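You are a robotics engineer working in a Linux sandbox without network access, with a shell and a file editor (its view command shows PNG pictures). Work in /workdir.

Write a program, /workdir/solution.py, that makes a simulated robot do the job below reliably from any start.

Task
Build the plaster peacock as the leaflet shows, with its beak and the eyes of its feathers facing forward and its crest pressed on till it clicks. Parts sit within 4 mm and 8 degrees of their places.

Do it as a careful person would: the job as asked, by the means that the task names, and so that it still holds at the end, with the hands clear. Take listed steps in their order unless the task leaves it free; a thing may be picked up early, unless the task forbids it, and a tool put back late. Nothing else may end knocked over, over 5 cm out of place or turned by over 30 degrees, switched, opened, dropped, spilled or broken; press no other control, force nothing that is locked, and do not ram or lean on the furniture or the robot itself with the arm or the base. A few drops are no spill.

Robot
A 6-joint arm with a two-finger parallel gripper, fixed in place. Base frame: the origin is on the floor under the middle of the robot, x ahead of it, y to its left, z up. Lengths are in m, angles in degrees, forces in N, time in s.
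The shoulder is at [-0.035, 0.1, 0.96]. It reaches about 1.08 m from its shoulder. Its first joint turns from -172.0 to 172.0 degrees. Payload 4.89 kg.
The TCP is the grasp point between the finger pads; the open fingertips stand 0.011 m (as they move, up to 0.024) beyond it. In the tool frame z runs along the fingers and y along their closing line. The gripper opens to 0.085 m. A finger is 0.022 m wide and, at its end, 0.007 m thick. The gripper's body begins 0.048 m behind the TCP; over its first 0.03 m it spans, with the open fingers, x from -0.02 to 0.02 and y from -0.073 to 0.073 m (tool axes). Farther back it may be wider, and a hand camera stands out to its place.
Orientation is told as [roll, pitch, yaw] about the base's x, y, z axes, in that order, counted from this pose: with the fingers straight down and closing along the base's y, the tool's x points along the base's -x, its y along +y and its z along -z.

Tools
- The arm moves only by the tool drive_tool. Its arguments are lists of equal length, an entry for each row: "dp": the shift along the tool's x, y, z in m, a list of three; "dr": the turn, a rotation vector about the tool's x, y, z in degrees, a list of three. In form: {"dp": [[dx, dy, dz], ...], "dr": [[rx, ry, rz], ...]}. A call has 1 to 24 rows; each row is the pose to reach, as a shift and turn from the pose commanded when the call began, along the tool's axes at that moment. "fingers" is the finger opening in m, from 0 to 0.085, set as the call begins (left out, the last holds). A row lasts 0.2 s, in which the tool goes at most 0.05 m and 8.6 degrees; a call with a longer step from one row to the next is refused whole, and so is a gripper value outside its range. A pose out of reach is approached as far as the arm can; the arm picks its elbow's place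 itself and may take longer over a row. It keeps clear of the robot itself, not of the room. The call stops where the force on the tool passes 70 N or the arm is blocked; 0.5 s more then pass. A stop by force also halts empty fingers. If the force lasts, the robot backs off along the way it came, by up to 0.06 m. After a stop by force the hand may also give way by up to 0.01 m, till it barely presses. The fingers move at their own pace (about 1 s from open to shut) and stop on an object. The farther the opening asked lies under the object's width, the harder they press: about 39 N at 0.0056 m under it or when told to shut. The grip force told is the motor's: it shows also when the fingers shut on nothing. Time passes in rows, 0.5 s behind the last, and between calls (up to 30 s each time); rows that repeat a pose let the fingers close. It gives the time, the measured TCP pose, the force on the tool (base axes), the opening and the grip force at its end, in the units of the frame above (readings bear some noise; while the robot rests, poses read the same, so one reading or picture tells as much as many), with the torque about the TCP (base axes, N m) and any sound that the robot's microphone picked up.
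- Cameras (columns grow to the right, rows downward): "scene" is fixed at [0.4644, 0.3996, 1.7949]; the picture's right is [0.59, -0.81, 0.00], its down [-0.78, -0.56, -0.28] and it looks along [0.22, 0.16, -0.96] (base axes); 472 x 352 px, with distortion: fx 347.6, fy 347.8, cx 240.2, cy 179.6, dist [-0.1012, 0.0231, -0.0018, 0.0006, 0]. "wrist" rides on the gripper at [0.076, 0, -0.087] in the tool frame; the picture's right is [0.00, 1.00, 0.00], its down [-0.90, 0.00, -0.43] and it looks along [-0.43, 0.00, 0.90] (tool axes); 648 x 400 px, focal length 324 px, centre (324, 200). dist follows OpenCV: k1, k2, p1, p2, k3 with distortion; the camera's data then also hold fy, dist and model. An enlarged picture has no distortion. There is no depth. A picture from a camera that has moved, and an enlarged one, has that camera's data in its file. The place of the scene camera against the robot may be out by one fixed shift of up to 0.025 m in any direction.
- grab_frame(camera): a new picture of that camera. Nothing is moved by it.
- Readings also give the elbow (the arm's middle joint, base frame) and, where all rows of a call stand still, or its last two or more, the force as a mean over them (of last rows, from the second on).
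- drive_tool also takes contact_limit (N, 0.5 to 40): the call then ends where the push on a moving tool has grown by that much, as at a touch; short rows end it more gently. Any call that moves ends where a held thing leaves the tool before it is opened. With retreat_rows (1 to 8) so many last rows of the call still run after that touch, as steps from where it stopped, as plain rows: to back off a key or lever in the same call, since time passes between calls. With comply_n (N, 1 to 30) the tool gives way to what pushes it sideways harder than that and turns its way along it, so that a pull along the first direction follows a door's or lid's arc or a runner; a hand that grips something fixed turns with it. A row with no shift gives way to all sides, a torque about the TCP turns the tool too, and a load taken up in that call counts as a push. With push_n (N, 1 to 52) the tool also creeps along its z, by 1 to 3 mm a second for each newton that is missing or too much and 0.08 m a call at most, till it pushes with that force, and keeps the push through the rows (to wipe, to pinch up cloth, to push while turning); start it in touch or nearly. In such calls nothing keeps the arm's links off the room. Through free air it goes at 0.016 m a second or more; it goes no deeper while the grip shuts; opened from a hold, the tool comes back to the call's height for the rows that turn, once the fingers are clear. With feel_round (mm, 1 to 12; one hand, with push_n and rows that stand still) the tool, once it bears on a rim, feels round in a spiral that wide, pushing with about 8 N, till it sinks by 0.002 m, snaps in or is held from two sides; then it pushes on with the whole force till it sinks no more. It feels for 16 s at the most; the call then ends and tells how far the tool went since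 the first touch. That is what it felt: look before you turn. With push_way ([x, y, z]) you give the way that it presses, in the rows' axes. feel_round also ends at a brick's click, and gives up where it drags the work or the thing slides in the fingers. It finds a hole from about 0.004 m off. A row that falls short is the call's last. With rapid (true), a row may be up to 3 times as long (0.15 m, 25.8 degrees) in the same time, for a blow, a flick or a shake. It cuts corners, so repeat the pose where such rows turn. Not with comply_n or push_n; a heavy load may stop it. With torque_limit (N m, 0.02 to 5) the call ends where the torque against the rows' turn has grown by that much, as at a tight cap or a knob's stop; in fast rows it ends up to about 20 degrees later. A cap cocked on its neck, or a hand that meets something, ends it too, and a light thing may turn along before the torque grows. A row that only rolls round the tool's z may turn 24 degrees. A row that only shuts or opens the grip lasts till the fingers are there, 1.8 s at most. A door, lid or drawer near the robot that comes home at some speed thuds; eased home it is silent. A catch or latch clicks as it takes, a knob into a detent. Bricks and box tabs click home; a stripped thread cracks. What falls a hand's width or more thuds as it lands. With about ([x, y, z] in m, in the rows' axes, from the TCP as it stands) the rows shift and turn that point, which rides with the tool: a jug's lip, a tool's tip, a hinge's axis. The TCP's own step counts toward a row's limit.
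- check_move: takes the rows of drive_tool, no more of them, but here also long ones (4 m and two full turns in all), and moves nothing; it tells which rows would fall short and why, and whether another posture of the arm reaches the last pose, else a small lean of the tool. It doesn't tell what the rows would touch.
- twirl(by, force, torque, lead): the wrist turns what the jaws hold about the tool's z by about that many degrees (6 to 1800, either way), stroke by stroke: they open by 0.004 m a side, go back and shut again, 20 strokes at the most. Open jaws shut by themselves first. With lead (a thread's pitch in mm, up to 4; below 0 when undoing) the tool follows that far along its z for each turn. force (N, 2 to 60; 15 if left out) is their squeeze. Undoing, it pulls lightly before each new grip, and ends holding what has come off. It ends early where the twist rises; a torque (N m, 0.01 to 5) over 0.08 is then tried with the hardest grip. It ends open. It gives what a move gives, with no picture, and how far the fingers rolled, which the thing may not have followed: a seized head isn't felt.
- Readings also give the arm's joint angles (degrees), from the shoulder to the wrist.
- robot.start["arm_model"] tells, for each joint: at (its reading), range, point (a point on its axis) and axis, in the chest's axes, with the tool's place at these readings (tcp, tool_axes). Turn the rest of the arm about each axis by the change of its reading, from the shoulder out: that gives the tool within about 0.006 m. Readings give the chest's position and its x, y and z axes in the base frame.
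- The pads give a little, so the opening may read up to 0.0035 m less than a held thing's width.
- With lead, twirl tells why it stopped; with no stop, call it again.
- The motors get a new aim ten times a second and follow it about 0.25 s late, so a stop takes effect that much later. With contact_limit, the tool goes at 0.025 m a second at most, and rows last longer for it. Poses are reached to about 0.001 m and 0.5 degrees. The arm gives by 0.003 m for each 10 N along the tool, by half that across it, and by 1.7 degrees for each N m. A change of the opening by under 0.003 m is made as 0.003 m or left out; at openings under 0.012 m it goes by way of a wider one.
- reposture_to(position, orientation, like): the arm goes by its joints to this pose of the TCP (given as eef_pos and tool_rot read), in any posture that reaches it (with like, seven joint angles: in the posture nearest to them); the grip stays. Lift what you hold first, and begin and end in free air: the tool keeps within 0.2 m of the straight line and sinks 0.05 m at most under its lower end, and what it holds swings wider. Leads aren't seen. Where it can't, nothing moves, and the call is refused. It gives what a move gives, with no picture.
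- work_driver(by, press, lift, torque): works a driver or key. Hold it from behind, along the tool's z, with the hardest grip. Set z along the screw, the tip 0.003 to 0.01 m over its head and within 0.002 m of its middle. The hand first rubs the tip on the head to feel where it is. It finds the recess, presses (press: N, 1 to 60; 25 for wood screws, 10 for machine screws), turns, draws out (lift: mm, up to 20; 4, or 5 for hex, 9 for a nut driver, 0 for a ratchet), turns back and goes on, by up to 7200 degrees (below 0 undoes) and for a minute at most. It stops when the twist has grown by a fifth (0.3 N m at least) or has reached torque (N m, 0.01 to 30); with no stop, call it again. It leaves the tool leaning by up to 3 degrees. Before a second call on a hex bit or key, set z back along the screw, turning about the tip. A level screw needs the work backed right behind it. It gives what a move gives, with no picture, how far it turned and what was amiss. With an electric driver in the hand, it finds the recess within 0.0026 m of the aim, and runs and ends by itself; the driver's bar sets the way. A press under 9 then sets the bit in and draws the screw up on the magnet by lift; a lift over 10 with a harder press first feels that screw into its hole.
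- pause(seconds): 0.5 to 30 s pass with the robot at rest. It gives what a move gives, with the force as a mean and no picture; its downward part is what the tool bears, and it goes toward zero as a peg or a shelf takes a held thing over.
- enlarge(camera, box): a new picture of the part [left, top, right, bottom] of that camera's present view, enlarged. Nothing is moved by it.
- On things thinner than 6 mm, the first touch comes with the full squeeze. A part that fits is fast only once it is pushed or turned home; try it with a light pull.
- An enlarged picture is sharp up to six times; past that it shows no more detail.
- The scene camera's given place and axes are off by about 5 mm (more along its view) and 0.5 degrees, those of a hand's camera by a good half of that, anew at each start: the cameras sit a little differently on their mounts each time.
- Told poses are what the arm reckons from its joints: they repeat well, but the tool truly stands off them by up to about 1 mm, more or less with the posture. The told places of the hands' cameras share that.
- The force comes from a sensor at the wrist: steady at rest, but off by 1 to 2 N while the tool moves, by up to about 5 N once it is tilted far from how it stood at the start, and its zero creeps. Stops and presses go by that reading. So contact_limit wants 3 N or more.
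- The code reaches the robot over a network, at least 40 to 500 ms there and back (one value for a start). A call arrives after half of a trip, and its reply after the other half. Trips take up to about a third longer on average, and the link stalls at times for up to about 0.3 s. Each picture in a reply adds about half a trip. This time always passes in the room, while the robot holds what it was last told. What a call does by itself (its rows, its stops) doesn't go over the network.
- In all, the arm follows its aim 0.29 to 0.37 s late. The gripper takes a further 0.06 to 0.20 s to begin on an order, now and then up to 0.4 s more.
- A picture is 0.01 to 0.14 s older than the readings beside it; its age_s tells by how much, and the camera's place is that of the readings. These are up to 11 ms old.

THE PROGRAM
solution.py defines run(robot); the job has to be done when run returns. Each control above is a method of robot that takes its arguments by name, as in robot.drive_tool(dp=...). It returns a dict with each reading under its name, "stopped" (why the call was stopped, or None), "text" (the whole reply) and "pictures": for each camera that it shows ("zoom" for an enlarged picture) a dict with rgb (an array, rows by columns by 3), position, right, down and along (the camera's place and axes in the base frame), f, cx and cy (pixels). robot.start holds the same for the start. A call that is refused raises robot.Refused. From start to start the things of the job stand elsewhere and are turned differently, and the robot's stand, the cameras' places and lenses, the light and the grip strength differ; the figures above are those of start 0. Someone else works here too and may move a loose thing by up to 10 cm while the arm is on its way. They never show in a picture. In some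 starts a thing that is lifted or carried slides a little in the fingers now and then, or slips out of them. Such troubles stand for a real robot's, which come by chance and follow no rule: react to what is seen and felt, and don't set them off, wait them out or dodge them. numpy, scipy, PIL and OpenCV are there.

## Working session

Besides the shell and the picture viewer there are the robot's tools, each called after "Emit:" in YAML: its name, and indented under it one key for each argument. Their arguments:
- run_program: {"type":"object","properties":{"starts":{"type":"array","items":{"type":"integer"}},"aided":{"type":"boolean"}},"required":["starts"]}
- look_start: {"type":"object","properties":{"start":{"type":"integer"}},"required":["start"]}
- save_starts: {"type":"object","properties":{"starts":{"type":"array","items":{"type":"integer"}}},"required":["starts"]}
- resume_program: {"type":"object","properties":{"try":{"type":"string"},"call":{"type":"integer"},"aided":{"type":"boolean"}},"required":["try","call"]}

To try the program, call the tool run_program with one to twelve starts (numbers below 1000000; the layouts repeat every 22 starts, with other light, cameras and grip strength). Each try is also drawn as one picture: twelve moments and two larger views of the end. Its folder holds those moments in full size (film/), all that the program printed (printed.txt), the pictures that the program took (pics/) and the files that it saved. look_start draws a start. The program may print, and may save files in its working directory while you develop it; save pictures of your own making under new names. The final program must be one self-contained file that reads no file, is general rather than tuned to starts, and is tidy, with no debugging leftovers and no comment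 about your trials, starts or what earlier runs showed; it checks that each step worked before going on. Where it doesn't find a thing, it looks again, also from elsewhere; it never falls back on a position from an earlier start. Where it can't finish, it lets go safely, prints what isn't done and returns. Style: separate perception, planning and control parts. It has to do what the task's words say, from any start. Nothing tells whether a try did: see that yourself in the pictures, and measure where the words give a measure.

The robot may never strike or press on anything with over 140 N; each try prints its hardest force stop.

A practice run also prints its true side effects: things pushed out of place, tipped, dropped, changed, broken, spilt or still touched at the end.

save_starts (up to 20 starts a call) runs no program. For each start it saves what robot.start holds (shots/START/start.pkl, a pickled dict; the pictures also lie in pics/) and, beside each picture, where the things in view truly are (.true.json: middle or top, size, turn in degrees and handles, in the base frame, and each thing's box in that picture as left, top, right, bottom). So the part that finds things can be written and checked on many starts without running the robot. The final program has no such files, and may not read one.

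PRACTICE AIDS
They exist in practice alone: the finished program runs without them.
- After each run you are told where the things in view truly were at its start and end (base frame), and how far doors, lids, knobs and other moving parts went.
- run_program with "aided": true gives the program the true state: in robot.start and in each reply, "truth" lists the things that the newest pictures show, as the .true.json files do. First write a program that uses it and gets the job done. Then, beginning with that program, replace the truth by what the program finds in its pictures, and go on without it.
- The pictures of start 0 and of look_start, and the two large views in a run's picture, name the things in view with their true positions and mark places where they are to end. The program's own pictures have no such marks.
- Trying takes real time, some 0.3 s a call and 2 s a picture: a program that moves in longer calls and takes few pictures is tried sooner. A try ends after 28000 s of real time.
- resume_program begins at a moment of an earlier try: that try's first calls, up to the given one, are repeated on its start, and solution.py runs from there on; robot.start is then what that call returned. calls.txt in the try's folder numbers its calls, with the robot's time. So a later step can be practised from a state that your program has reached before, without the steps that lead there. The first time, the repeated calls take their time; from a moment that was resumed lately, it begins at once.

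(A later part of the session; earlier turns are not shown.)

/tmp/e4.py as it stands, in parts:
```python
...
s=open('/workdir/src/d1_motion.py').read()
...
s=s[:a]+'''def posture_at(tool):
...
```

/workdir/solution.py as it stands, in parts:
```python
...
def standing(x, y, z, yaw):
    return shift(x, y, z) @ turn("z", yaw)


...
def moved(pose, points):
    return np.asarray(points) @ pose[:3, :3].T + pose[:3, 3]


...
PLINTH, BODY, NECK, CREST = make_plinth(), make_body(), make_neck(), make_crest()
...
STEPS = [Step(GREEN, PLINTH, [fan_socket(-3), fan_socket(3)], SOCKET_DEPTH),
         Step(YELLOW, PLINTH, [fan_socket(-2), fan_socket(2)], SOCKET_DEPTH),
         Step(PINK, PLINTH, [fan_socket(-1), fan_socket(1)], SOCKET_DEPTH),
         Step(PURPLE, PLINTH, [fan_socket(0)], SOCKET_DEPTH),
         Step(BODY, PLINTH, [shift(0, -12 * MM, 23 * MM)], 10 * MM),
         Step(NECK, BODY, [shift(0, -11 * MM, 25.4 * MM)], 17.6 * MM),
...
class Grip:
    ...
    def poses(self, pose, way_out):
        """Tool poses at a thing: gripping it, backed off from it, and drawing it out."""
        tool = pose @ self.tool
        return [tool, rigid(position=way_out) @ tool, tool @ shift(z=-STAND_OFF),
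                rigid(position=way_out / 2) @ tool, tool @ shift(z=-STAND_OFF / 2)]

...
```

Emit:
run_program:
  starts: [1012,1013,1014,1015,1016,1017,1018,1019,1020,1021,1022,1023]

```text
start 1012: the program ran to its end; ended at 792 s after 357 calls; force stops 0; side effects: none; picture: runs/047_start1012/film.png
truly, at the start (base frame, m): peacock plinth middle [0.581, 0.662, 0.788], turned -147.0 degrees; peacock body middle [0.485, 0.512, 0.761], turned -152.0 degrees; peacock neck middle [0.914, 0.384, 0.784], turned -160.0 degrees; green tail feather middle [0.363, 0.737, 0.81], turned -51.0 degrees; yellow tail feather middle [0.701, 0.405, 0.81], turned -47.0 degrees; pink tail feather middle [0.287, 0.83, 0.81], turned -51.0 degrees; purple tail feather middle [0.742, 0.361, 0.81], turned -47.0 degrees; pink tail feather middle [0.66, 0.449, 0.81], turned -47.0 degrees; yellow tail feather middle [0.401, 0.691, 0.81], turned -51.0 degrees; green tail feather middle [0.325, 0.784, 0.81], turned -51.0 degrees; peacock crest middle [0.749, 0.622, 0.749], turned 162.0 degrees
truly, at the end (base frame, m): peacock plinth middle [0.55, 0.635, 0.788], turned -40.0 degrees; peacock body middle [0.542, 0.625, 0.784], turned -41.0 degrees; peacock neck middle [0.531, 0.612, 0.832], turned -41.0 degrees; green tail feather middle [0.51, 0.722, 0.821], turned -40.0 degrees; yellow tail feather middle [0.627, 0.625, 0.848], turned -40.0 degrees; pink tail feather middle [0.549, 0.69, 0.866], turned -40.0 degrees; purple tail feather middle [0.576, 0.667, 0.872], turned -39.0 degrees; pink tail feather middle [0.604, 0.644, 0.866], turned -40.0 degrees; yellow tail feather middle [0.527, 0.709, 0.848], turned -40.0 degrees; green tail feather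 middle [0.643, 0.612, 0.821], turned -40.0 degrees; peacock crest middle [0.535, 0.617, 0.879], turned 136.0 degrees
The peacock is built.

start 1013: the program ran to its end; ended at 900 s after 442 calls; force stops 0; side effects: none; picture: runs/047_start1013/film.png
truly, at the start (base frame, m): peacock plinth middle [0.538, 0.635, 0.788], turned 55.0 degrees; peacock body middle [0.272, 0.686, 0.761], turned -19.0 degrees; peacock neck middle [0.398, 0.479, 0.784], turned -66.0 degrees; green tail feather middle [0.375, 0.78, 0.81], turned -79.0 degrees; yellow tail feather middle [0.811, 0.42, 0.81], turned -38.0 degrees; pink tail feather middle [0.353, 0.898, 0.81], turned -79.0 degrees; purple tail feather middle [0.858, 0.383, 0.81], turned -38.0 degrees; pink tail feather middle [0.764, 0.457, 0.81], turned -38.0 degrees; yellow tail feather middle [0.386, 0.721, 0.81], turned -79.0 degrees; green tail feather middle [0.364, 0.839, 0.81], turned -79.0 degrees; peacock crest middle [0.558, 0.474, 0.749], turned 68.0 degrees; drying block middle [0.788, 0.438, 0.755], turned -38.0 degrees
truly, at the end (base frame, m): peacock plinth middle [0.466, 0.59, 0.788], turned -5.0 degrees; peacock body middle [0.465, 0.578, 0.784], turned -5.0 degrees; peacock neck middle [0.463, 0.562, 0.832], turned -5.0 degrees; green tail feather middle [0.383, 0.639, 0.821], turned -5.0 degrees; yellow tail feather middle [0.534, 0.626, 0.848], turned -5.0 degrees; pink tail feather middle [0.505, 0.628, 0.866], turned -5.0 degrees; purple tail feather middle [0.47, 0.632, 0.872], turned -5.0 degrees; pink tail feather middle [0.434, 0.634, 0.866], turned -5.0 degrees; yellow tail feather middle [0.405, 0.637, 0.848], turned -5.0 degrees; green tail feather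 middle [0.556, 0.624, 0.821], turned -5.0 degrees; peacock crest middle [0.464, 0.567, 0.879], turned 62.0 degrees
The peacock is built.

start 1014: the program ran to its end; ended at 821 s after 408 calls; force stops 0; side effects: none; picture: runs/047_start1014/film.png
truly, at the start (base frame, m): peacock plinth middle [0.545, 0.68, 0.788], turned -55.0 degrees; peacock body middle [0.291, 0.667, 0.761], turned -163.0 degrees; peacock neck middle [0.629, 0.406, 0.784], turned -179.0 degrees; green tail feather middle [0.361, 0.855, 0.81], turned -66.0 degrees; yellow tail feather middle [0.75, 0.45, 0.81], turned -71.0 degrees; pink tail feather middle [0.312, 0.964, 0.81], turned -66.0 degrees; purple tail feather middle [0.77, 0.393, 0.81], turned -71.0 degrees; pink tail feather middle [0.731, 0.506, 0.81], turned -71.0 degrees; yellow tail feather middle [0.386, 0.8, 0.81], turned -66.0 degrees; green tail feather middle [0.337, 0.909, 0.81], turned -66.0 degrees; peacock crest middle [0.449, 0.543, 0.749], turned -47.0 degrees
truly, at the end (base frame, m): peacock plinth middle [0.542, 0.652, 0.788], turned -37.0 degrees; peacock body middle [0.535, 0.643, 0.784], turned -39.0 degrees; peacock neck middle [0.524, 0.63, 0.832], turned -39.0 degrees; green tail feather middle [0.499, 0.737, 0.821], turned -37.0 degrees; yellow tail feather middle [0.619, 0.646, 0.848], turned -37.0 degrees; pink tail feather middle [0.539, 0.706, 0.866], turned -37.0 degrees; purple tail feather middle [0.567, 0.685, 0.872], turned -37.0 degrees; pink tail feather middle [0.596, 0.664, 0.866], turned -37.0 degrees; yellow tail feather middle [0.516, 0.725, 0.848], turned -37.0 degrees; green tail feather middle [0.636, 0.633, 0.821], turned -37.0 degrees; peacock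 crest middle [0.528, 0.634, 0.879], turned 164.0 degrees
The peacock is built.

start 1015: the program ran to its end; ended at 634 s after 338 calls; force stops 0; side effects: none; picture: runs/047_start1015/film.png
truly, at the start (base frame, m): peacock plinth middle [0.459, 0.601, 0.788], turned -45.0 degrees; peacock body middle [0.434, 0.433, 0.761], turned -113.0 degrees; peacock neck middle [0.572, 0.376, 0.784], turned -83.0 degrees; green tail feather middle [0.353, 0.843, 0.81], turned -20.0 degrees; yellow tail feather middle [0.751, 0.475, 0.81], turned -37.0 degrees; pink tail feather middle [0.24, 0.884, 0.81], turned -20.0 degrees; purple tail feather middle [0.798, 0.438, 0.81], turned -37.0 degrees; pink tail feather middle [0.703, 0.511, 0.81], turned -37.0 degrees; yellow tail feather middle [0.409, 0.822, 0.81], turned -20.0 degrees; green tail feather middle [0.296, 0.863, 0.81], turned -20.0 degrees; peacock crest middle [0.54, 0.428, 0.749], turned -114.0 degrees
truly, at the end (base frame, m): peacock plinth middle [0.459, 0.601, 0.788], turned -45.0 degrees; peacock body middle [0.451, 0.593, 0.784], turned -44.0 degrees; peacock neck middle [0.439, 0.581, 0.832], turned -43.0 degrees; green tail feather middle [0.55, 0.57, 0.821], turned -45.0 degrees; yellow tail feather middle [0.443, 0.677, 0.848], turned -45.0 degrees; pink tail feather middle [0.514, 0.606, 0.866], turned -45.0 degrees; purple tail feather middle [0.489, 0.631, 0.872], turned -44.0 degrees; pink tail feather middle [0.463, 0.656, 0.866], turned -45.0 degrees; yellow tail feather middle [0.535, 0.586, 0.848], turned -45.0 degrees; green tail feather middle [0.428, 0.692, 0.821], turned -45.0 degrees; peacock crest middle [0.443, 0.585, 0.879], turned 173.0 degrees
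The peacock is built.

start 1016: the program ran to its end; ended at 838 s after 378 calls; force stops 0; side effects: none; picture: runs/047_start1016/film.png
truly, at the start (base frame, m): peacock plinth middle [0.46, 0.598, 0.788], turned 43.0 degrees; peacock body middle [0.239, 0.748, 0.761], turned -91.0 degrees; peacock neck middle [0.435, 0.383, 0.784], turned 86.0 degrees; green tail feather middle [0.381, 0.79, 0.81], turned -54.0 degrees; yellow tail feather middle [0.663, 0.366, 0.81], turned -48.0 degrees; pink tail feather middle [0.311, 0.887, 0.81], turned -54.0 degrees; purple tail feather middle [0.703, 0.321, 0.81], turned -48.0 degrees; pink tail feather middle [0.623, 0.41, 0.81], turned -48.0 degrees; yellow tail feather middle [0.417, 0.742, 0.81], turned -54.0 degrees; green tail feather middle [0.346, 0.839, 0.81], turned -54.0 degrees; peacock crest middle [0.24, 0.609, 0.749], turned 65.0 degrees; drying block middle [0.643, 0.388, 0.755], turned -48.0 degrees
truly, at the end (base frame, m): peacock plinth middle [0.433, 0.568, 0.788], turned 14.0 degrees; peacock body middle [0.436, 0.557, 0.784], turned 14.0 degrees; peacock neck middle [0.44, 0.541, 0.832], turned 14.0 degrees; green tail feather middle [0.339, 0.588, 0.821], turned 14.0 degrees; yellow tail feather middle [0.486, 0.625, 0.848], turned 14.0 degrees; pink tail feather middle [0.388, 0.601, 0.866], turned 14.0 degrees; purple tail feather middle [0.423, 0.607, 0.872], turned 14.0 degrees; pink tail feather middle [0.458, 0.617, 0.866], turned 14.0 degrees; yellow tail feather middle [0.36, 0.593, 0.848], turned 14.0 degrees; green tail feather middle [0.507, 0.63, 0.821], turned 14.0 degrees; peacock crest middle [0.438, 0.547, 0.879], turned -117.0 degrees
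The peacock is built.

start 1017: the program ran to its end; ended at 834 s after 374 calls; force stops 0; side effects: none; picture: runs/047_start1017/film.png
truly, at the start (base frame, m): peacock plinth middle [0.542, 0.672, 0.788], turned -137.0 degrees; peacock body middle [0.308, 0.94, 0.761], turned -81.0 degrees; peacock neck middle [0.699, 0.357, 0.784], turned -35.0 degrees; green tail feather middle [0.289, 0.77, 0.81], turned -33.0 degrees; yellow tail feather middle [0.734, 0.465, 0.81], turned -47.0 degrees; pink tail feather middle [0.188, 0.834, 0.81], turned -33.0 degrees; purple tail feather middle [0.775, 0.422, 0.81], turned -47.0 degrees; pink tail feather middle [0.693, 0.509, 0.81], turned -47.0 degrees; yellow tail feather middle [0.339, 0.737, 0.81], turned -33.0 degrees; green tail feather middle [0.238, 0.802, 0.81], turned -33.0 degrees; peacock crest middle [0.574, 0.427, 0.749], turned -33.0 degrees
truly, at the end (base frame, m): peacock plinth middle [0.482, 0.611, 0.788], turned -178.0 degrees; peacock body middle [0.481, 0.624, 0.784], turned -177.0 degrees; peacock neck middle [0.48, 0.64, 0.832], turned -177.0 degrees; green tail feather middle [0.57, 0.574, 0.821], turned -178.0 degrees; yellow tail feather middle [0.548, 0.571, 0.848], turned -178.0 degrees; pink tail feather middle [0.519, 0.571, 0.866], turned -178.0 degrees; purple tail feather middle [0.484, 0.569, 0.872], turned -177.0 degrees; pink tail feather middle [0.448, 0.568, 0.866], turned -178.0 degrees; yellow tail feather middle [0.418, 0.567, 0.848], turned -178.0 degrees; green tail feather middle [0.397, 0.566, 0.821], turned -178.0 degrees; peacock crest middle [0.481, 0.634, 0.879], turned -28.0 degrees
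The peacock is built.

start 1018: the program ran to its end; ended at 741 s after 380 calls; force stops 0; side effects: none; picture: runs/047_start1018/film.png
truly, at the start (base frame, m): peacock plinth middle [0.479, 0.537, 0.788], turned -46.0 degrees; peacock body middle [0.247, 0.754, 0.761], turned -62.0 degrees; peacock neck middle [0.617, 0.444, 0.784], turned 26.0 degrees; green tail feather middle [0.532, 0.731, 0.81], turned -46.0 degrees; yellow tail feather middle [0.774, 0.511, 0.81], turned -59.0 degrees; pink tail feather middle [0.448, 0.817, 0.81], turned -46.0 degrees; purple tail feather middle [0.805, 0.46, 0.81], turned -59.0 degrees; pink tail feather middle [0.744, 0.563, 0.81], turned -59.0 degrees; yellow tail feather middle [0.574, 0.688, 0.81], turned -46.0 degrees; green tail feather middle [0.49, 0.774, 0.81], turned -46.0 degrees; peacock crest middle [0.839, 0.307, 0.749], turned 90.0 degrees
truly, at the end (base frame, m): peacock plinth middle [0.479, 0.537, 0.788], turned -46.0 degrees; peacock body middle [0.471, 0.529, 0.784], turned -47.0 degrees; peacock neck middle [0.458, 0.518, 0.832], turned -46.0 degrees; green tail feather middle [0.45, 0.629, 0.821], turned -46.0 degrees; yellow tail feather middle [0.555, 0.52, 0.848], turned -46.0 degrees; pink tail feather middle [0.535, 0.541, 0.866], turned -46.0 degrees; purple tail feather middle [0.509, 0.566, 0.872], turned -46.0 degrees; pink tail feather middle [0.485, 0.592, 0.866], turned -46.0 degrees; yellow tail feather middle [0.464, 0.613, 0.848], turned -46.0 degrees; green tail feather middle [0.569, 0.504, 0.821], turned -46.0 degrees; peacock crest middle [0.462, 0.522, 0.879], turned 14.0 degrees
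Trouble: the body has slipped out of the fingers.
The peacock is built.

start 1019: the program ran to its end; ended at 1237 s after 529 calls; force stops 0; side effects: none; picture: runs/047_start1019/film.png
truly, at the start (base frame, m): peacock plinth middle [0.635, 0.64, 0.788], turned -45.0 degrees; peacock body middle [0.502, 0.576, 0.761], turned 36.0 degrees; peacock neck middle [0.582, 0.797, 0.784], turned 75.0 degrees; green tail feather middle [0.42, 0.812, 0.81], turned -45.0 degrees; yellow tail feather middle [0.787, 0.405, 0.81], turned -39.0 degrees; pink tail feather middle [0.336, 0.897, 0.81], turned -45.0 degrees; purple tail feather middle [0.834, 0.368, 0.81], turned -39.0 degrees; pink tail feather middle [0.74, 0.443, 0.81], turned -39.0 degrees; yellow tail feather middle [0.462, 0.769, 0.81], turned -45.0 degrees; green tail feather middle [0.378, 0.855, 0.81], turned -45.0 degrees; peacock crest middle [0.6, 0.499, 0.749], turned -144.0 degrees
truly, at the end (base frame, m): peacock plinth middle [0.517, 0.61, 0.788], turned -25.0 degrees; peacock body middle [0.512, 0.599, 0.784], turned -24.0 degrees; peacock neck middle [0.505, 0.584, 0.832], turned -25.0 degrees; green tail feather middle [0.457, 0.684, 0.821], turned -25.0 degrees; yellow tail feather middle [0.476, 0.676, 0.848], turned -25.0 degrees; pink tail feather middle [0.502, 0.663, 0.866], turned -25.0 degrees; purple tail feather middle [0.535, 0.648, 0.872], turned -25.0 degrees; pink tail feather middle [0.568, 0.633, 0.866], turned -25.0 degrees; yellow tail feather middle [0.594, 0.62, 0.848], turned -25.0 degrees; green tail feather middle [0.613, 0.611, 0.821], turned -25.0 degrees; peacock crest middle [0.508, 0.589, 0.879], turned -18.0 degrees
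Trouble: the neck is not where it was.
Trouble: the neck is not where it was.
The peacock is built.

start 1020: the program ran to its end; ended at 808 s after 417 calls; force stops 0; side effects: none; picture: runs/047_start1020/film.png
truly, at the start (base frame, m): peacock plinth middle [0.569, 0.575, 0.788], turned -54.0 degrees; peacock body middle [0.467, 0.478, 0.761], turned -139.0 degrees; peacock neck middle [0.801, 0.482, 0.749], turned 149.0 degrees; green tail feather middle [0.39, 0.739, 0.81], turned -50.0 degrees; yellow tail feather middle [0.788, 0.374, 0.81], turned -38.0 degrees; pink tail feather middle [0.312, 0.83, 0.81], turned -50.0 degrees; purple tail feather middle [0.836, 0.337, 0.81], turned -38.0 degrees; pink tail feather middle [0.741, 0.411, 0.81], turned -38.0 degrees; yellow tail feather middle [0.429, 0.693, 0.81], turned -50.0 degrees; green tail feather middle [0.351, 0.784, 0.81], turned -50.0 degrees; peacock crest middle [0.741, 0.266, 0.749], turned -104.0 degrees
truly, at the end (base frame, m): peacock plinth middle [0.57, 0.575, 0.788], turned -54.0 degrees; peacock body middle [0.56, 0.568, 0.784], turned -54.0 degrees; peacock neck middle [0.546, 0.558, 0.832], turned -54.0 degrees; green tail feather middle [0.552, 0.669, 0.821], turned -54.0 degrees; yellow tail feather middle [0.565, 0.652, 0.848], turned -54.0 degrees; pink tail feather middle [0.582, 0.629, 0.866], turned -54.0 degrees; purple tail feather middle [0.604, 0.6, 0.872], turned -53.0 degrees; pink tail feather middle [0.625, 0.571, 0.866], turned -54.0 degrees; yellow tail feather middle [0.642, 0.547, 0.848], turned -54.0 degrees; green tail feather middle [0.655, 0.53, 0.821], turned -54.0 degrees; peacock crest middle [0.551, 0.561, 0.879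], turned 23.0 degrees
The peacock is built.

start 1021: the program ran to its end; ended at 949 s after 453 calls; force stops 0; side effects: none; picture: runs/047_start1021/film.png
truly, at the start (base frame, m): peacock plinth middle [0.521, 0.653, 0.788], turned -139.0 degrees; peacock body middle [0.43, 0.895, 0.761], turned -95.0 degrees; peacock neck middle [0.458, 0.488, 0.784], turned -100.0 degrees; green tail feather middle [0.317, 0.742, 0.81], turned -21.0 degrees; yellow tail feather middle [0.774, 0.508, 0.81], turned -17.0 degrees; pink tail feather middle [0.204, 0.784, 0.81], turned -21.0 degrees; purple tail feather middle [0.831, 0.49, 0.81], turned -17.0 degrees; pink tail feather middle [0.717, 0.527, 0.81], turned -17.0 degrees; yellow tail feather middle [0.373, 0.721, 0.81], turned -21.0 degrees; green tail feather middle [0.26, 0.763, 0.81], turned -21.0 degrees; peacock crest middle [0.518, 0.427, 0.749], turned -168.0 degrees
truly, at the end (base frame, m): peacock plinth middle [0.522, 0.623, 0.788], turned 173.0 degrees; peacock body middle [0.523, 0.635, 0.784], turned 175.0 degrees; peacock neck middle [0.524, 0.652, 0.832], turned 175.0 degrees; green tail feather middle [0.603, 0.572, 0.821], turned 173.0 degrees; yellow tail feather middle [0.582, 0.574, 0.848], turned 173.0 degrees; pink tail feather middle [0.553, 0.578, 0.866], turned 173.0 degrees; purple tail feather middle [0.517, 0.582, 0.872], turned 173.0 degrees; pink tail feather middle [0.482, 0.588, 0.866], turned 173.0 degrees; yellow tail feather middle [0.452, 0.59, 0.848], turned 173.0 degrees; green tail feather middle [0.431, 0.592, 0.821], turned 173.0 degrees; peacock crest middle [0.524, 0.646, 0.879], turned 117.0 degrees
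Trouble: the fingers got no proper hold of the crest.
The peacock is built.

start 1022: the program ran to its end; ended at 988 s after 416 calls; force stops 0; side effects: none; picture: runs/047_start1022/film.png
truly, at the start (base frame, m): peacock plinth middle [0.532, 0.596, 0.788], turned -137.0 degrees; peacock body middle [0.416, 0.444, 0.761], turned -35.0 degrees; peacock neck middle [0.83, 0.335, 0.784], turned -78.0 degrees; green tail feather middle [0.353, 0.704, 0.81], turned -30.0 degrees; yellow tail feather middle [0.632, 0.338, 0.81], turned -54.0 degrees; pink tail feather middle [0.249, 0.765, 0.81], turned -30.0 degrees; purple tail feather middle [0.668, 0.29, 0.81], turned -54.0 degrees; pink tail feather middle [0.597, 0.387, 0.81], turned -54.0 degrees; yellow tail feather middle [0.404, 0.673, 0.81], turned -30.0 degrees; green tail feather middle [0.301, 0.734, 0.81], turned -30.0 degrees; peacock crest middle [0.656, 0.444, 0.749], turned -21.0 degrees; drying block middle [0.615, 0.363, 0.755], turned -54.0 degrees; drying block middle [0.327, 0.719, 0.755], turned -30.0 degrees
truly, at the end (base frame, m): peacock plinth middle [0.544, 0.582, 0.788], turned 178.0 degrees; peacock body middle [0.545, 0.593, 0.784], turned 179.0 degrees; peacock neck middle [0.545, 0.611, 0.832], turned 178.0 degrees; green tail feather middle [0.629, 0.537, 0.821], turned 178.0 degrees; yellow tail feather middle [0.608, 0.538, 0.848], turned 178.0 degrees; pink tail feather middle [0.579, 0.539, 0.866], turned 178.0 degrees; purple tail feather middle [0.542, 0.54, 0.872], turned 179.0 degrees; pink tail feather middle [0.507, 0.541, 0.866], turned 178.0 degrees; yellow tail feather middle [0.478, 0.542, 0.848], turned 178.0 degrees; green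 tail feather middle [0.456, 0.543, 0.821], turned 178.0 degrees; peacock crest middle [0.545, 0.605, 0.879], turned 66.0 degrees
The peacock is built.

start 1023: the program ran to its end; ended at 865 s after 385 calls; force stops 0; side effects: none; picture: runs/047_start1023/film.png
truly, at the start (base frame, m): peacock plinth middle [0.491, 0.521, 0.788], turned 52.0 degrees; peacock body middle [0.678, 0.594, 0.761], turned -100.0 degrees; peacock neck middle [0.803, 0.443, 0.784], turned -161.0 degrees; green tail feather middle [0.364, 0.739, 0.81], turned -28.0 degrees; yellow tail feather middle [0.729, 0.323, 0.81], turned -42.0 degrees; pink tail feather middle [0.257, 0.795, 0.81], turned -28.0 degrees; purple tail feather middle [0.773, 0.283, 0.81], turned -42.0 degrees; pink tail feather middle [0.684, 0.363, 0.81], turned -42.0 degrees; yellow tail feather middle [0.417, 0.711, 0.81], turned -28.0 degrees; green tail feather middle [0.31, 0.767, 0.81], turned -28.0 degrees; peacock crest middle [0.587, 0.433, 0.749], turned -129.0 degrees; drying block middle [0.337, 0.753, 0.755], turned -28.0 degrees
truly, at the end (base frame, m): peacock plinth middle [0.505, 0.505, 0.788], turned 72.0 degrees; peacock body middle [0.517, 0.502, 0.784], turned 72.0 degrees; peacock neck middle [0.533, 0.496, 0.832], turned 72.0 degrees; green tail feather middle [0.439, 0.436, 0.821], turned 72.0 degrees; yellow tail feather middle [0.486, 0.58, 0.848], turned 72.0 degrees; pink tail feather middle [0.454, 0.484, 0.866], turned 72.0 degrees; purple tail feather middle [0.465, 0.518, 0.872], turned 73.0 degrees; pink tail feather middle [0.476, 0.552, 0.866], turned 72.0 degrees; yellow tail feather middle [0.446, 0.456, 0.848], turned 72.0 degrees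; green tail feather middle [0.492, 0.6, 0.821], turned 72.0 degrees; peacock crest middle [0.527, 0.498, 0.879], turned 80.0 degrees
The peacock is built.
```

```bash
cd /workdir && ls runs/047_start1018 runs/047_start1018/film | head -40; ls dev; cat runs/047_start1018/printed.txt; grep -n -i "thud\|heard\|crack" runs/047_start10*/calls.txt | cut -c1-200 | head -30
```

```text
runs/047_start1018:
calls.txt
film
film.png
pics
printed.txt
solution.py

runs/047_start1018/film:
00_0s.png
01_35s.png
02_81s.png
03_105s.png
04_136s.png
05_173s.png
06_246s.png
07_308s.png
08_387s.png
09_482s.png
10_666s.png
11_741s.png
D.pkl
brief.py
cal3.pkl
colors.py
debug.py
dims.py
draw.py
drops.py
dry.py
ed.py
exp1.py
exp2.py
exp3.py
exp4.py
exp5.py
exp_common.py
expn.py
holds.py
jumps.py
k.py
lg.sh
lib0.py
lint.py
load.py
meas1.py
meas2.py
meas3.py
meas4.py
mk.py
model.py
refine.py
res.py
show.py
show2.py
showlog.py
slab.py
st.py
sub.py
t1.py
t10.py
t11.py
t12.py
t13.py
t14.py
t15.py
t16.py
t17.py
t18.py
t2.py
t20.py
t21.py
t22.py
t23.py
t24.py
t25.py
t26.py
t27.py
t28.py
t29.py
t3.py
t30.py
t31.py
t32.py
t33.py
t34.py
t35.py
t36.py
t37.py
t4.py
t5.py
t6.py
t7.py
t8.py
t9.py
truthworld.py
viz.py
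Trouble: the body has slipped out of the fingers.
The peacock is built.
```

View /workdir/runs/047_start1018/film.png

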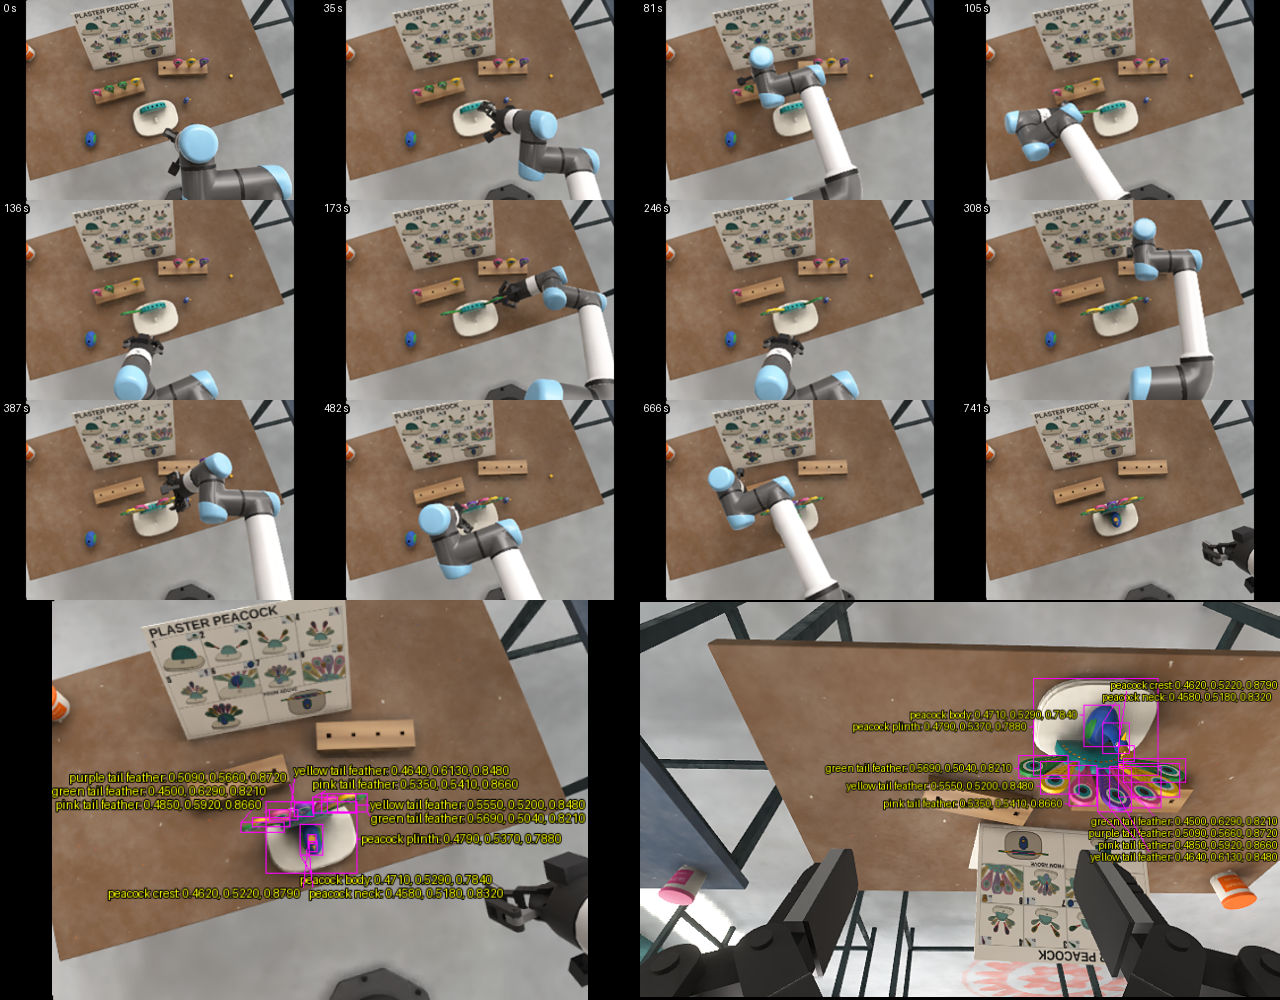

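View /workdir/runs/047_start1017/film.png

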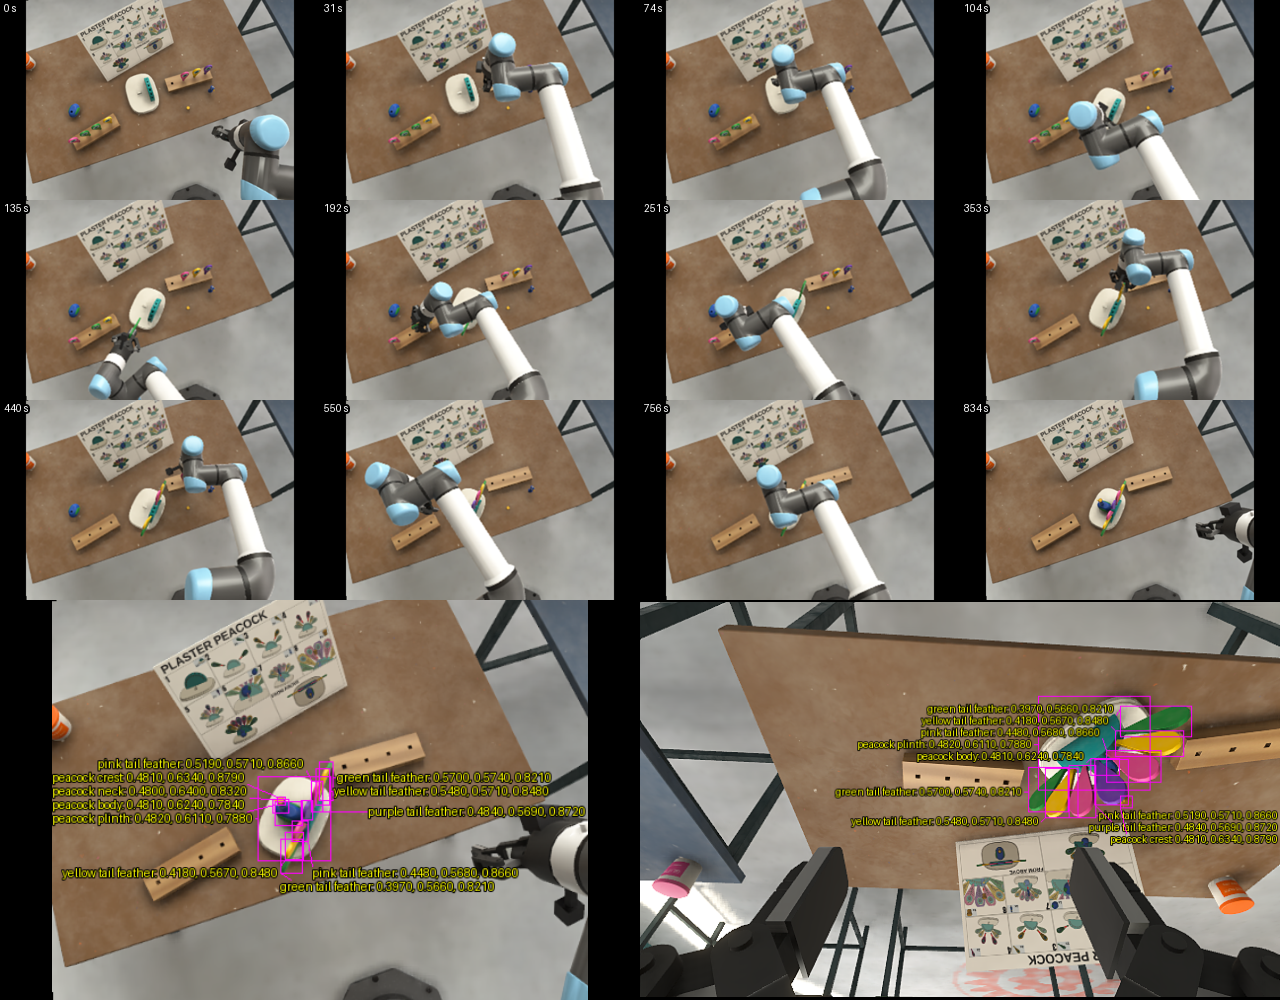

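```bash
cd /workdir && sed -n 150,236p src/b_kit.py; cat dev/truthworld.py | head -50
```

```text
              Piece("dark", np.r_[ring(3.2, 3.2, -0.03, count=12), ring(3.2, 3.2, 0, count=12)])]
    pinches = [Pinch((0, 0, 14), (1, 0, 0), [(0, 13), (0, 17), (7, 20), (-7, 20)], 0),
               Pinch((0, 0, 16), (1, 0, 0), [(3.5, 20.5), (-3.5, 20.5)], 1.5),
               Pinch((0, 0, 3), (1, 0, 0), [(0, 20)], 3)]
    return Kind("crest", "gold", pieces, pinches, [(0, 1, -0.127), (0, 0.001, 1)], turned=True)


def make_block():
    pieces = [Piece("wood", box_corners((-120, -35, 29.9), (120, 35, 30)), slack=MM),
              Piece("side", box_corners((-120, -35, 0), (120, 35, 29.9)), traced=False)]
    for x in (socket[0, 3] / MM for socket in BLOCK_SOCKETS):
        pieces.append(Piece("dark", box_corners((x - 5, -5, 30), (x + 5, 5, 30.03))))
    return Kind("block", "wood", pieces, spacing=6 * MM)


def make_leaflet():
    board = [(x, y + thickness, z) for x in (-210, 210) for y, z in ((0, 0), (135, 265)) for thickness in (0, 3)]
    stand = box_corners((-210, 3, 0), (210, 193, 3))
    pieces = [Piece("white", board, slack=2 * MM), Piece("white", stand, traced=False)]
    return Kind("leaflet", "white", pieces, spacing=10 * MM)


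PLINTH, BODY, NECK, CREST = make_plinth(), make_body(), make_neck(), make_crest()
BLOCK, LEAFLET = make_block(), make_leaflet()
GREEN, YELLOW, PINK, PURPLE = (make_feather(paint) for paint in ("green", "yellow", "pink", "purple"))


def fan_socket(number):
    return FAN @ turn("y", number * SOCKET_STEP) @ shift(z=FAN_RADIUS * MM - SOCKET_DEPTH)


# A step of the leaflet: what goes on what, where, and how far it slides in.
Step = namedtuple("Step", "kind host places depth")
STEPS = [Step(GREEN, PLINTH, [fan_socket(-3), fan_socket(3)], SOCKET_DEPTH),
         Step(YELLOW, PLINTH, [fan_socket(-2), fan_socket(2)], SOCKET_DEPTH),
         Step(PINK, PLINTH, [fan_socket(-1), fan_socket(1)], SOCKET_DEPTH),
         Step(PURPLE, PLINTH, [fan_socket(0)], SOCKET_DEPTH),
         Step(BODY, PLINTH, [shift(0, -12 * MM, 23 * MM)], 10 * MM),
         Step(NECK, BODY, [shift(0, -11 * MM, 25.4 * MM)], 17.6 * MM),
         Step(CREST, NECK, [shift(z=81.2 * MM)], 7.3 * MM)]
PARTS = {step.kind: len(step.places) for step in STEPS}


class Seat:
    """A place on a host where a part is plugged in along its own z."""

    def __init__(self, host, place, depth):
        self.host, self.place, self.depth = host, place, depth

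    @property
    def pose(self):
        return self.host.pose @ self.place


def block_seats(things):
    return [Seat(block, socket @ turn("z", yaw), BLOCK_DEPTH) for block in things if block.kind is BLOCK
            for socket in BLOCK_SOCKETS for yaw in (0, 90, 180, 270)]


WIDEST = 85 * MM
CAMERA = rigid((turn("y", -25.52) @ turn("z", 90))[:3, :3], (76 * MM, 0, -87 * MM))


def fingertip(opening):
    """How far the fingertips stand beyond the TCP."""
    return 24 * MM - 0.93 * (57 * MM - math.sqrt((57 * MM) ** 2 - (opening / 2 - 5 * MM) ** 2))


@functools.lru_cache(maxsize=None)
def hand_boxes(opening):
    """The low and high corners of boxes round the hand in the tool frame, the two pads first."""
    half, tip = opening / 2 / MM, fingertip(opening) / MM
    fingers = [((-11, half, tip - 38), (11, half + 8, tip)),
               ((-14, half + 4, tip - 46), (14, half + 16, tip - 22)),
               ((-20, half + 2, tip - 72), (20, min(half + 35, 75), tip - 42))]
    boxes = [box for (x0, y0, z0), (x1, y1, z1) in fingers
             for box in (((x0, y0, z0), (x1, y1, z1)), ((x0, -y1, z0), (x1, -y0, z1)))]
    boxes += [((-20, -73, -82), (20, 73, -47)), ((-38, -46, -142), (38, 46, -64)), ((-65, -25, -136), (-37, 25, -84)),
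              ((57, -23, -111), (106, 23, -64)), ((30, -23, -126), (70, 23, -90)), ((-47, -47, -200), (47, 47, -142))]
    return np.array(boxes).transpose(1, 0, 2) * MM


@functools.lru_cache(maxsize=None)
def hand_kind(opening):
    """The parts of the hand that its camera can see."""
    low, high = hand_boxes(opening)[:, :8] / MM
    return Kind("hand", "hand", [Piece("hand", box_corners(a, b)) for a, b in zip(low, high)])
KINDS={'plinth':PLINTH,'body':BODY,'neck':NECK,'crest':CREST,'block':BLOCK,'leaflet':LEAFLET,'green':GREEN,'yellow':YELLOW,'pink':PINK,'purple':PURPLE}
def truth_world(T):
    w=World();w.level=.74;seen=[]
    for o in T:
        n=o['name'].split();k=KINDS.get(n[0]) or KINDS.get(n[-1])
        if k is None or any(kk is k and np.linalg.norm(np.array(c)-o['centre'])<.03 for kk,c in seen): continue
        seen.append((k,o['centre']))
        p=standing(*o['centre'][:2],.74+k.foot,o['yaw'])
        if k is NECK: p=p@shift(y=.0062)
        if k is LEAFLET: p=p@shift(y=-.0965)
        if o['tilt']>5 and k is NECK: p=standing(*o['centre'][:2],.74,o['yaw'])@shift(*(-moved(k.rests[1],k.centre))[:2])@k.rests[1]
        w.things.append(Thing(k,p))
    for t in w.things:
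        if t.kind.name=='feather':
            for b in w.all_of(BLOCK):
                for s in BLOCK_SOCKETS:
                    if gap(b.pose@s,t.pose)[0]<.01: t.seat=Seat(b,s,BLOCK_DEPTH)
    return w
```

```bash
cd /workdir && cat > dev/endcheck.py <<'E'
"""Usage: python dev/endcheck.py < lines 'start | plinth x y z yaw | name x y z yaw | ...' ; nominal middles from the kit."""
import sys,re
exec(open('/workdir/solution.py').read())
def mid(k):
    p=np.vstack([q.points for q in k.pieces]); return (p.min(0)+p.max(0))/2
for line in sys.stdin:
    if not line.strip(): continue
    s,*items=[x.split() for x in line.split('|')]
    v={}
    for it in items: v.setdefault(it[0],[]).append(np.array(list(map(float,it[1:]))))
    p=v['plinth'][0]; P=standing(p[0],p[1],.74,p[3]); poses={PLINTH:P}; out=[]
    for st in STEPS:
        name=st.kind.name if st.kind.name!='feather' else st.kind.paint
        for pl in st.places:
            pose=poses[st.host]@pl; poses[st.kind]=pose
            m=moved(pose,mid(st.kind))
            o=min(v[name],key=lambda o:np.linalg.norm(o[:3]-m))
            dy=(o[3]-p[3]+180)%360-180
            out.append(f"{name[:2]} {np.linalg.norm(o[:3]-m)*1000:.1f}"+("" if name=='crest' else f"/{abs(dy):.0f}"))
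    print(s[0],'  '.join(out))
E
export OMP_NUM_THREADS=1; python dev/endcheck.py <<'E'
1012|plinth 0.55 0.635 0.788 -40|body 0.542 0.625 0.784 -41|neck 0.531 0.612 0.832 -41|green 0.51 0.722 0.821 -40|yellow 0.627 0.625 0.848 -40|pink 0.549 0.69 0.866 -40|purple 0.576 0.667 0.872 -39|pink 0.604 0.644 0.866 -40|yellow 0.527 0.709 0.848 -40|green 0.643 0.612 0.821 -40|crest 0.535 0.617 0.879 136
1013|plinth 0.466 0.59 0.788 -5|body 0.465 0.578 0.784 -5|neck 0.463 0.562 0.832 -5|green 0.383 0.639 0.821 -5|yellow 0.534 0.626 0.848 -5|pink 0.505 0.628 0.866 -5|purple 0.47 0.632 0.872 -5|pink 0.434 0.634 0.866 -5|yellow 0.405 0.637 0.848 -5|green 0.556 0.624 0.821 -5|crest 0.464 0.567 0.879 62
1014|plinth 0.542 0.652 0.788 -37|body 0.535 0.643 0.784 -39|neck 0.524 0.63 0.832 -39|green 0.499 0.737 0.821 -37|yellow 0.619 0.646 0.848 -37|pink 0.539 0.706 0.866 -37|purple 0.567 0.685 0.872 -37|pink 0.596 0.664 0.866 -37|yellow 0.516 0.725 0.848 -37|green 0.636 0.633 0.821 -37|crest 0.528 0.634 0.879 164
1015|plinth 0.459 0.601 0.788 -45|body 0.451 0.593 0.784 -44|neck 0.439 0.581 0.832 -43|green 0.55 0.57 0.821 -45|yellow 0.443 0.677 0.848 -45|pink 0.514 0.606 0.866 -45|purple 0.489 0.631 0.872 -44|pink 0.463 0.656 0.866 -45|yellow 0.535 0.586 0.848 -45|green 0.428 0.692 0.821 -45|crest 0.443 0.585 0.879 173
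1016|plinth 0.433 0.568 0.788 14|body 0.436 0.557 0.784 14|neck 0.44 0.541 0.832 14|green 0.339 0.588 0.821 14|yellow 0.486 0.625 0.848 14|pink 0.388 0.601 0.866 14|purple 0.423 0.607 0.872 14|pink 0.458 0.617 0.866 14|yellow 0.36 0.593 0.848 14|green 0.507 0.63 0.821 14|crest 0.438 0.547 0.879 -117
1017|plinth 0.482 0.611 0.788 -178|body 0.481 0.624 0.784 -177|neck 0.48 0.64 0.832 -177|green 0.57 0.574 0.821 -178|yellow 0.548 0.571 0.848 -178|pink 0.519 0.571 0.866 -178|purple 0.484 0.569 0.872 -177|pink 0.448 0.568 0.866 -178|yellow 0.418 0.567 0.848 -178|green 0.397 0.566 0.821 -178|crest 0.481 0.634 0.879 -28
1018|plinth 0.479 0.537 0.788 -46|body 0.471 0.529 0.784 -47|neck 0.458 0.518 0.832 -46|green 0.45 0.629 0.821 -46|yellow 0.555 0.52 0.848 -46|pink 0.535 0.541 0.866 -46|purple 0.509 0.566 0.872 -46|pink 0.485 0.592 0.866 -46|yellow 0.464 0.613 0.848 -46|green 0.569 0.504 0.821 -46|crest 0.462 0.522 0.879 14
1019|plinth 0.517 0.61 0.788 -25|body 0.512 0.599 0.784 -24|neck 0.505 0.584 0.832 -25|green 0.457 0.684 0.821 -25|yellow 0.476 0.676 0.848 -25|pink 0.502 0.663 0.866 -25|purple 0.535 0.648 0.872 -25|pink 0.568 0.633 0.866 -25|yellow 0.594 0.62 0.848 -25|green 0.613 0.611 0.821 -25|crest 0.508 0.589 0.879 -18
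1020|plinth 0.57 0.575 0.788 -54|body 0.56 0.568 0.784 -54|neck 0.546 0.558 0.832 -54|green 0.552 0.669 0.821 -54|yellow 0.565 0.652 0.848 -54|pink 0.582 0.629 0.866 -54|purple 0.604 0.6 0.872 -53|pink 0.625 0.571 0.866 -54|yellow 0.642 0.547 0.848 -54|green 0.655 0.53 0.821 -54|crest 0.551 0.561 0.879 23
1021|plinth 0.522 0.623 0.788 173|body 0.523 0.635 0.784 175|neck 0.524 0.652 0.832 175|green 0.603 0.572 0.821 173|yellow 0.582 0.574 0.848 173|pink 0.553 0.578 0.866 173|purple 0.517 0.582 0.872 173|pink 0.482 0.588 0.866 173|yellow 0.452 0.59 0.848 173|green 0.431 0.592 0.821 173|crest 0.524 0.646 0.879 117
1022|plinth 0.544 0.582 0.788 178|body 0.545 0.593 0.784 179|neck 0.545 0.611 0.832 178|green 0.629 0.537 0.821 178|yellow 0.608 0.538 0.848 178|pink 0.579 0.539 0.866 178|purple 0.542 0.54 0.872 179|pink 0.507 0.541 0.866 178|yellow 0.478 0.542 0.848 178|green 0.456 0.543 0.821 178|crest 0.545 0.605 0.879 66
1023|plinth 0.505 0.505 0.788 72|body 0.517 0.502 0.784 72|neck 0.533 0.496 0.832 72|green 0.439 0.436 0.821 72|yellow 0.486 0.58 0.848 72|pink 0.454 0.484 0.866 72|purple 0.465 0.518 0.872 73|pink 0.476 0.552 0.866 72|yellow 0.446 0.456 0.848 72|green 0.492 0.6 0.821 72|crest 0.527 0.498 0.879 80
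E
```

```text
1012 gr 2.7/0  gr 2.4/0  ye 2.5/0  ye 2.7/0  pi 2.6/0  pi 2.1/0  pu 0.8/1  bo 1.0/1  ne 1.0/1  cr 0.4
1013 gr 2.9/0  gr 2.7/0  ye 2.2/0  ye 1.9/0  pi 2.3/0  pi 2.1/0  pu 0.6/0  bo 0.5/0  ne 1.2/0  cr 0.1
1014 gr 2.1/0  gr 2.6/0  ye 2.2/0  ye 2.4/0  pi 1.4/0  pi 2.4/0  pu 0.3/0  bo 0.8/2  ne 1.5/2  cr 0.4
1015 gr 2.6/0  gr 2.6/0  ye 2.4/0  ye 2.3/0  pi 2.5/0  pi 2.0/0  pu 0.8/1  bo 0.8/1  ne 1.0/2  cr 0.4
1016 gr 2.5/0  gr 2.8/0  ye 2.1/0  ye 2.6/0  pi 2.5/0  pi 2.6/0  pu 1.4/0  bo 0.8/0  ne 1.4/0  cr 1.4
1017 gr 3.1/0  gr 2.6/0  ye 2.0/0  ye 2.7/0  pi 2.1/0  pi 2.0/0  pu 0.7/1  bo 1.3/1  ne 1.2/1  cr 0.2
1018 gr 2.8/0  gr 2.4/0  ye 2.4/0  ye 2.6/0  pi 2.1/0  pi 2.9/0  pu 0.1/0  bo 0.9/1  ne 1.4/0  cr 1.1
1019 gr 2.1/0  gr 2.6/0  ye 2.5/0  ye 2.8/0  pi 2.5/0  pi 3.1/0  pu 0.5/0  bo 0.5/1  ne 0.8/0  cr 0.7
1020 gr 2.8/0  gr 2.6/0  ye 2.5/0  ye 2.3/0  pi 3.1/0  pi 2.1/0  pu 0.6/1  bo 0.6/0  ne 0.8/0  cr 0.6
1021 gr 2.8/0  gr 2.6/0  ye 2.8/0  ye 2.7/0  pi 2.8/0  pi 2.8/0  pu 0.4/0  bo 0.7/2  ne 1.7/2  cr 0.8
1022 gr 2.6/0  gr 2.7/0  ye 2.7/0  ye 2.0/0  pi 3.0/0  pi 2.1/0  pu 0.7/1  bo 1.3/1  ne 0.7/0  cr 0.2
1023 gr 2.3/0  gr 2.5/0  ye 2.2/0  ye 2.7/0  pi 2.2/0  pi 2.3/0  pu 0.4/1  bo 1.0/0  ne 0.7/0  cr 0.2
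```

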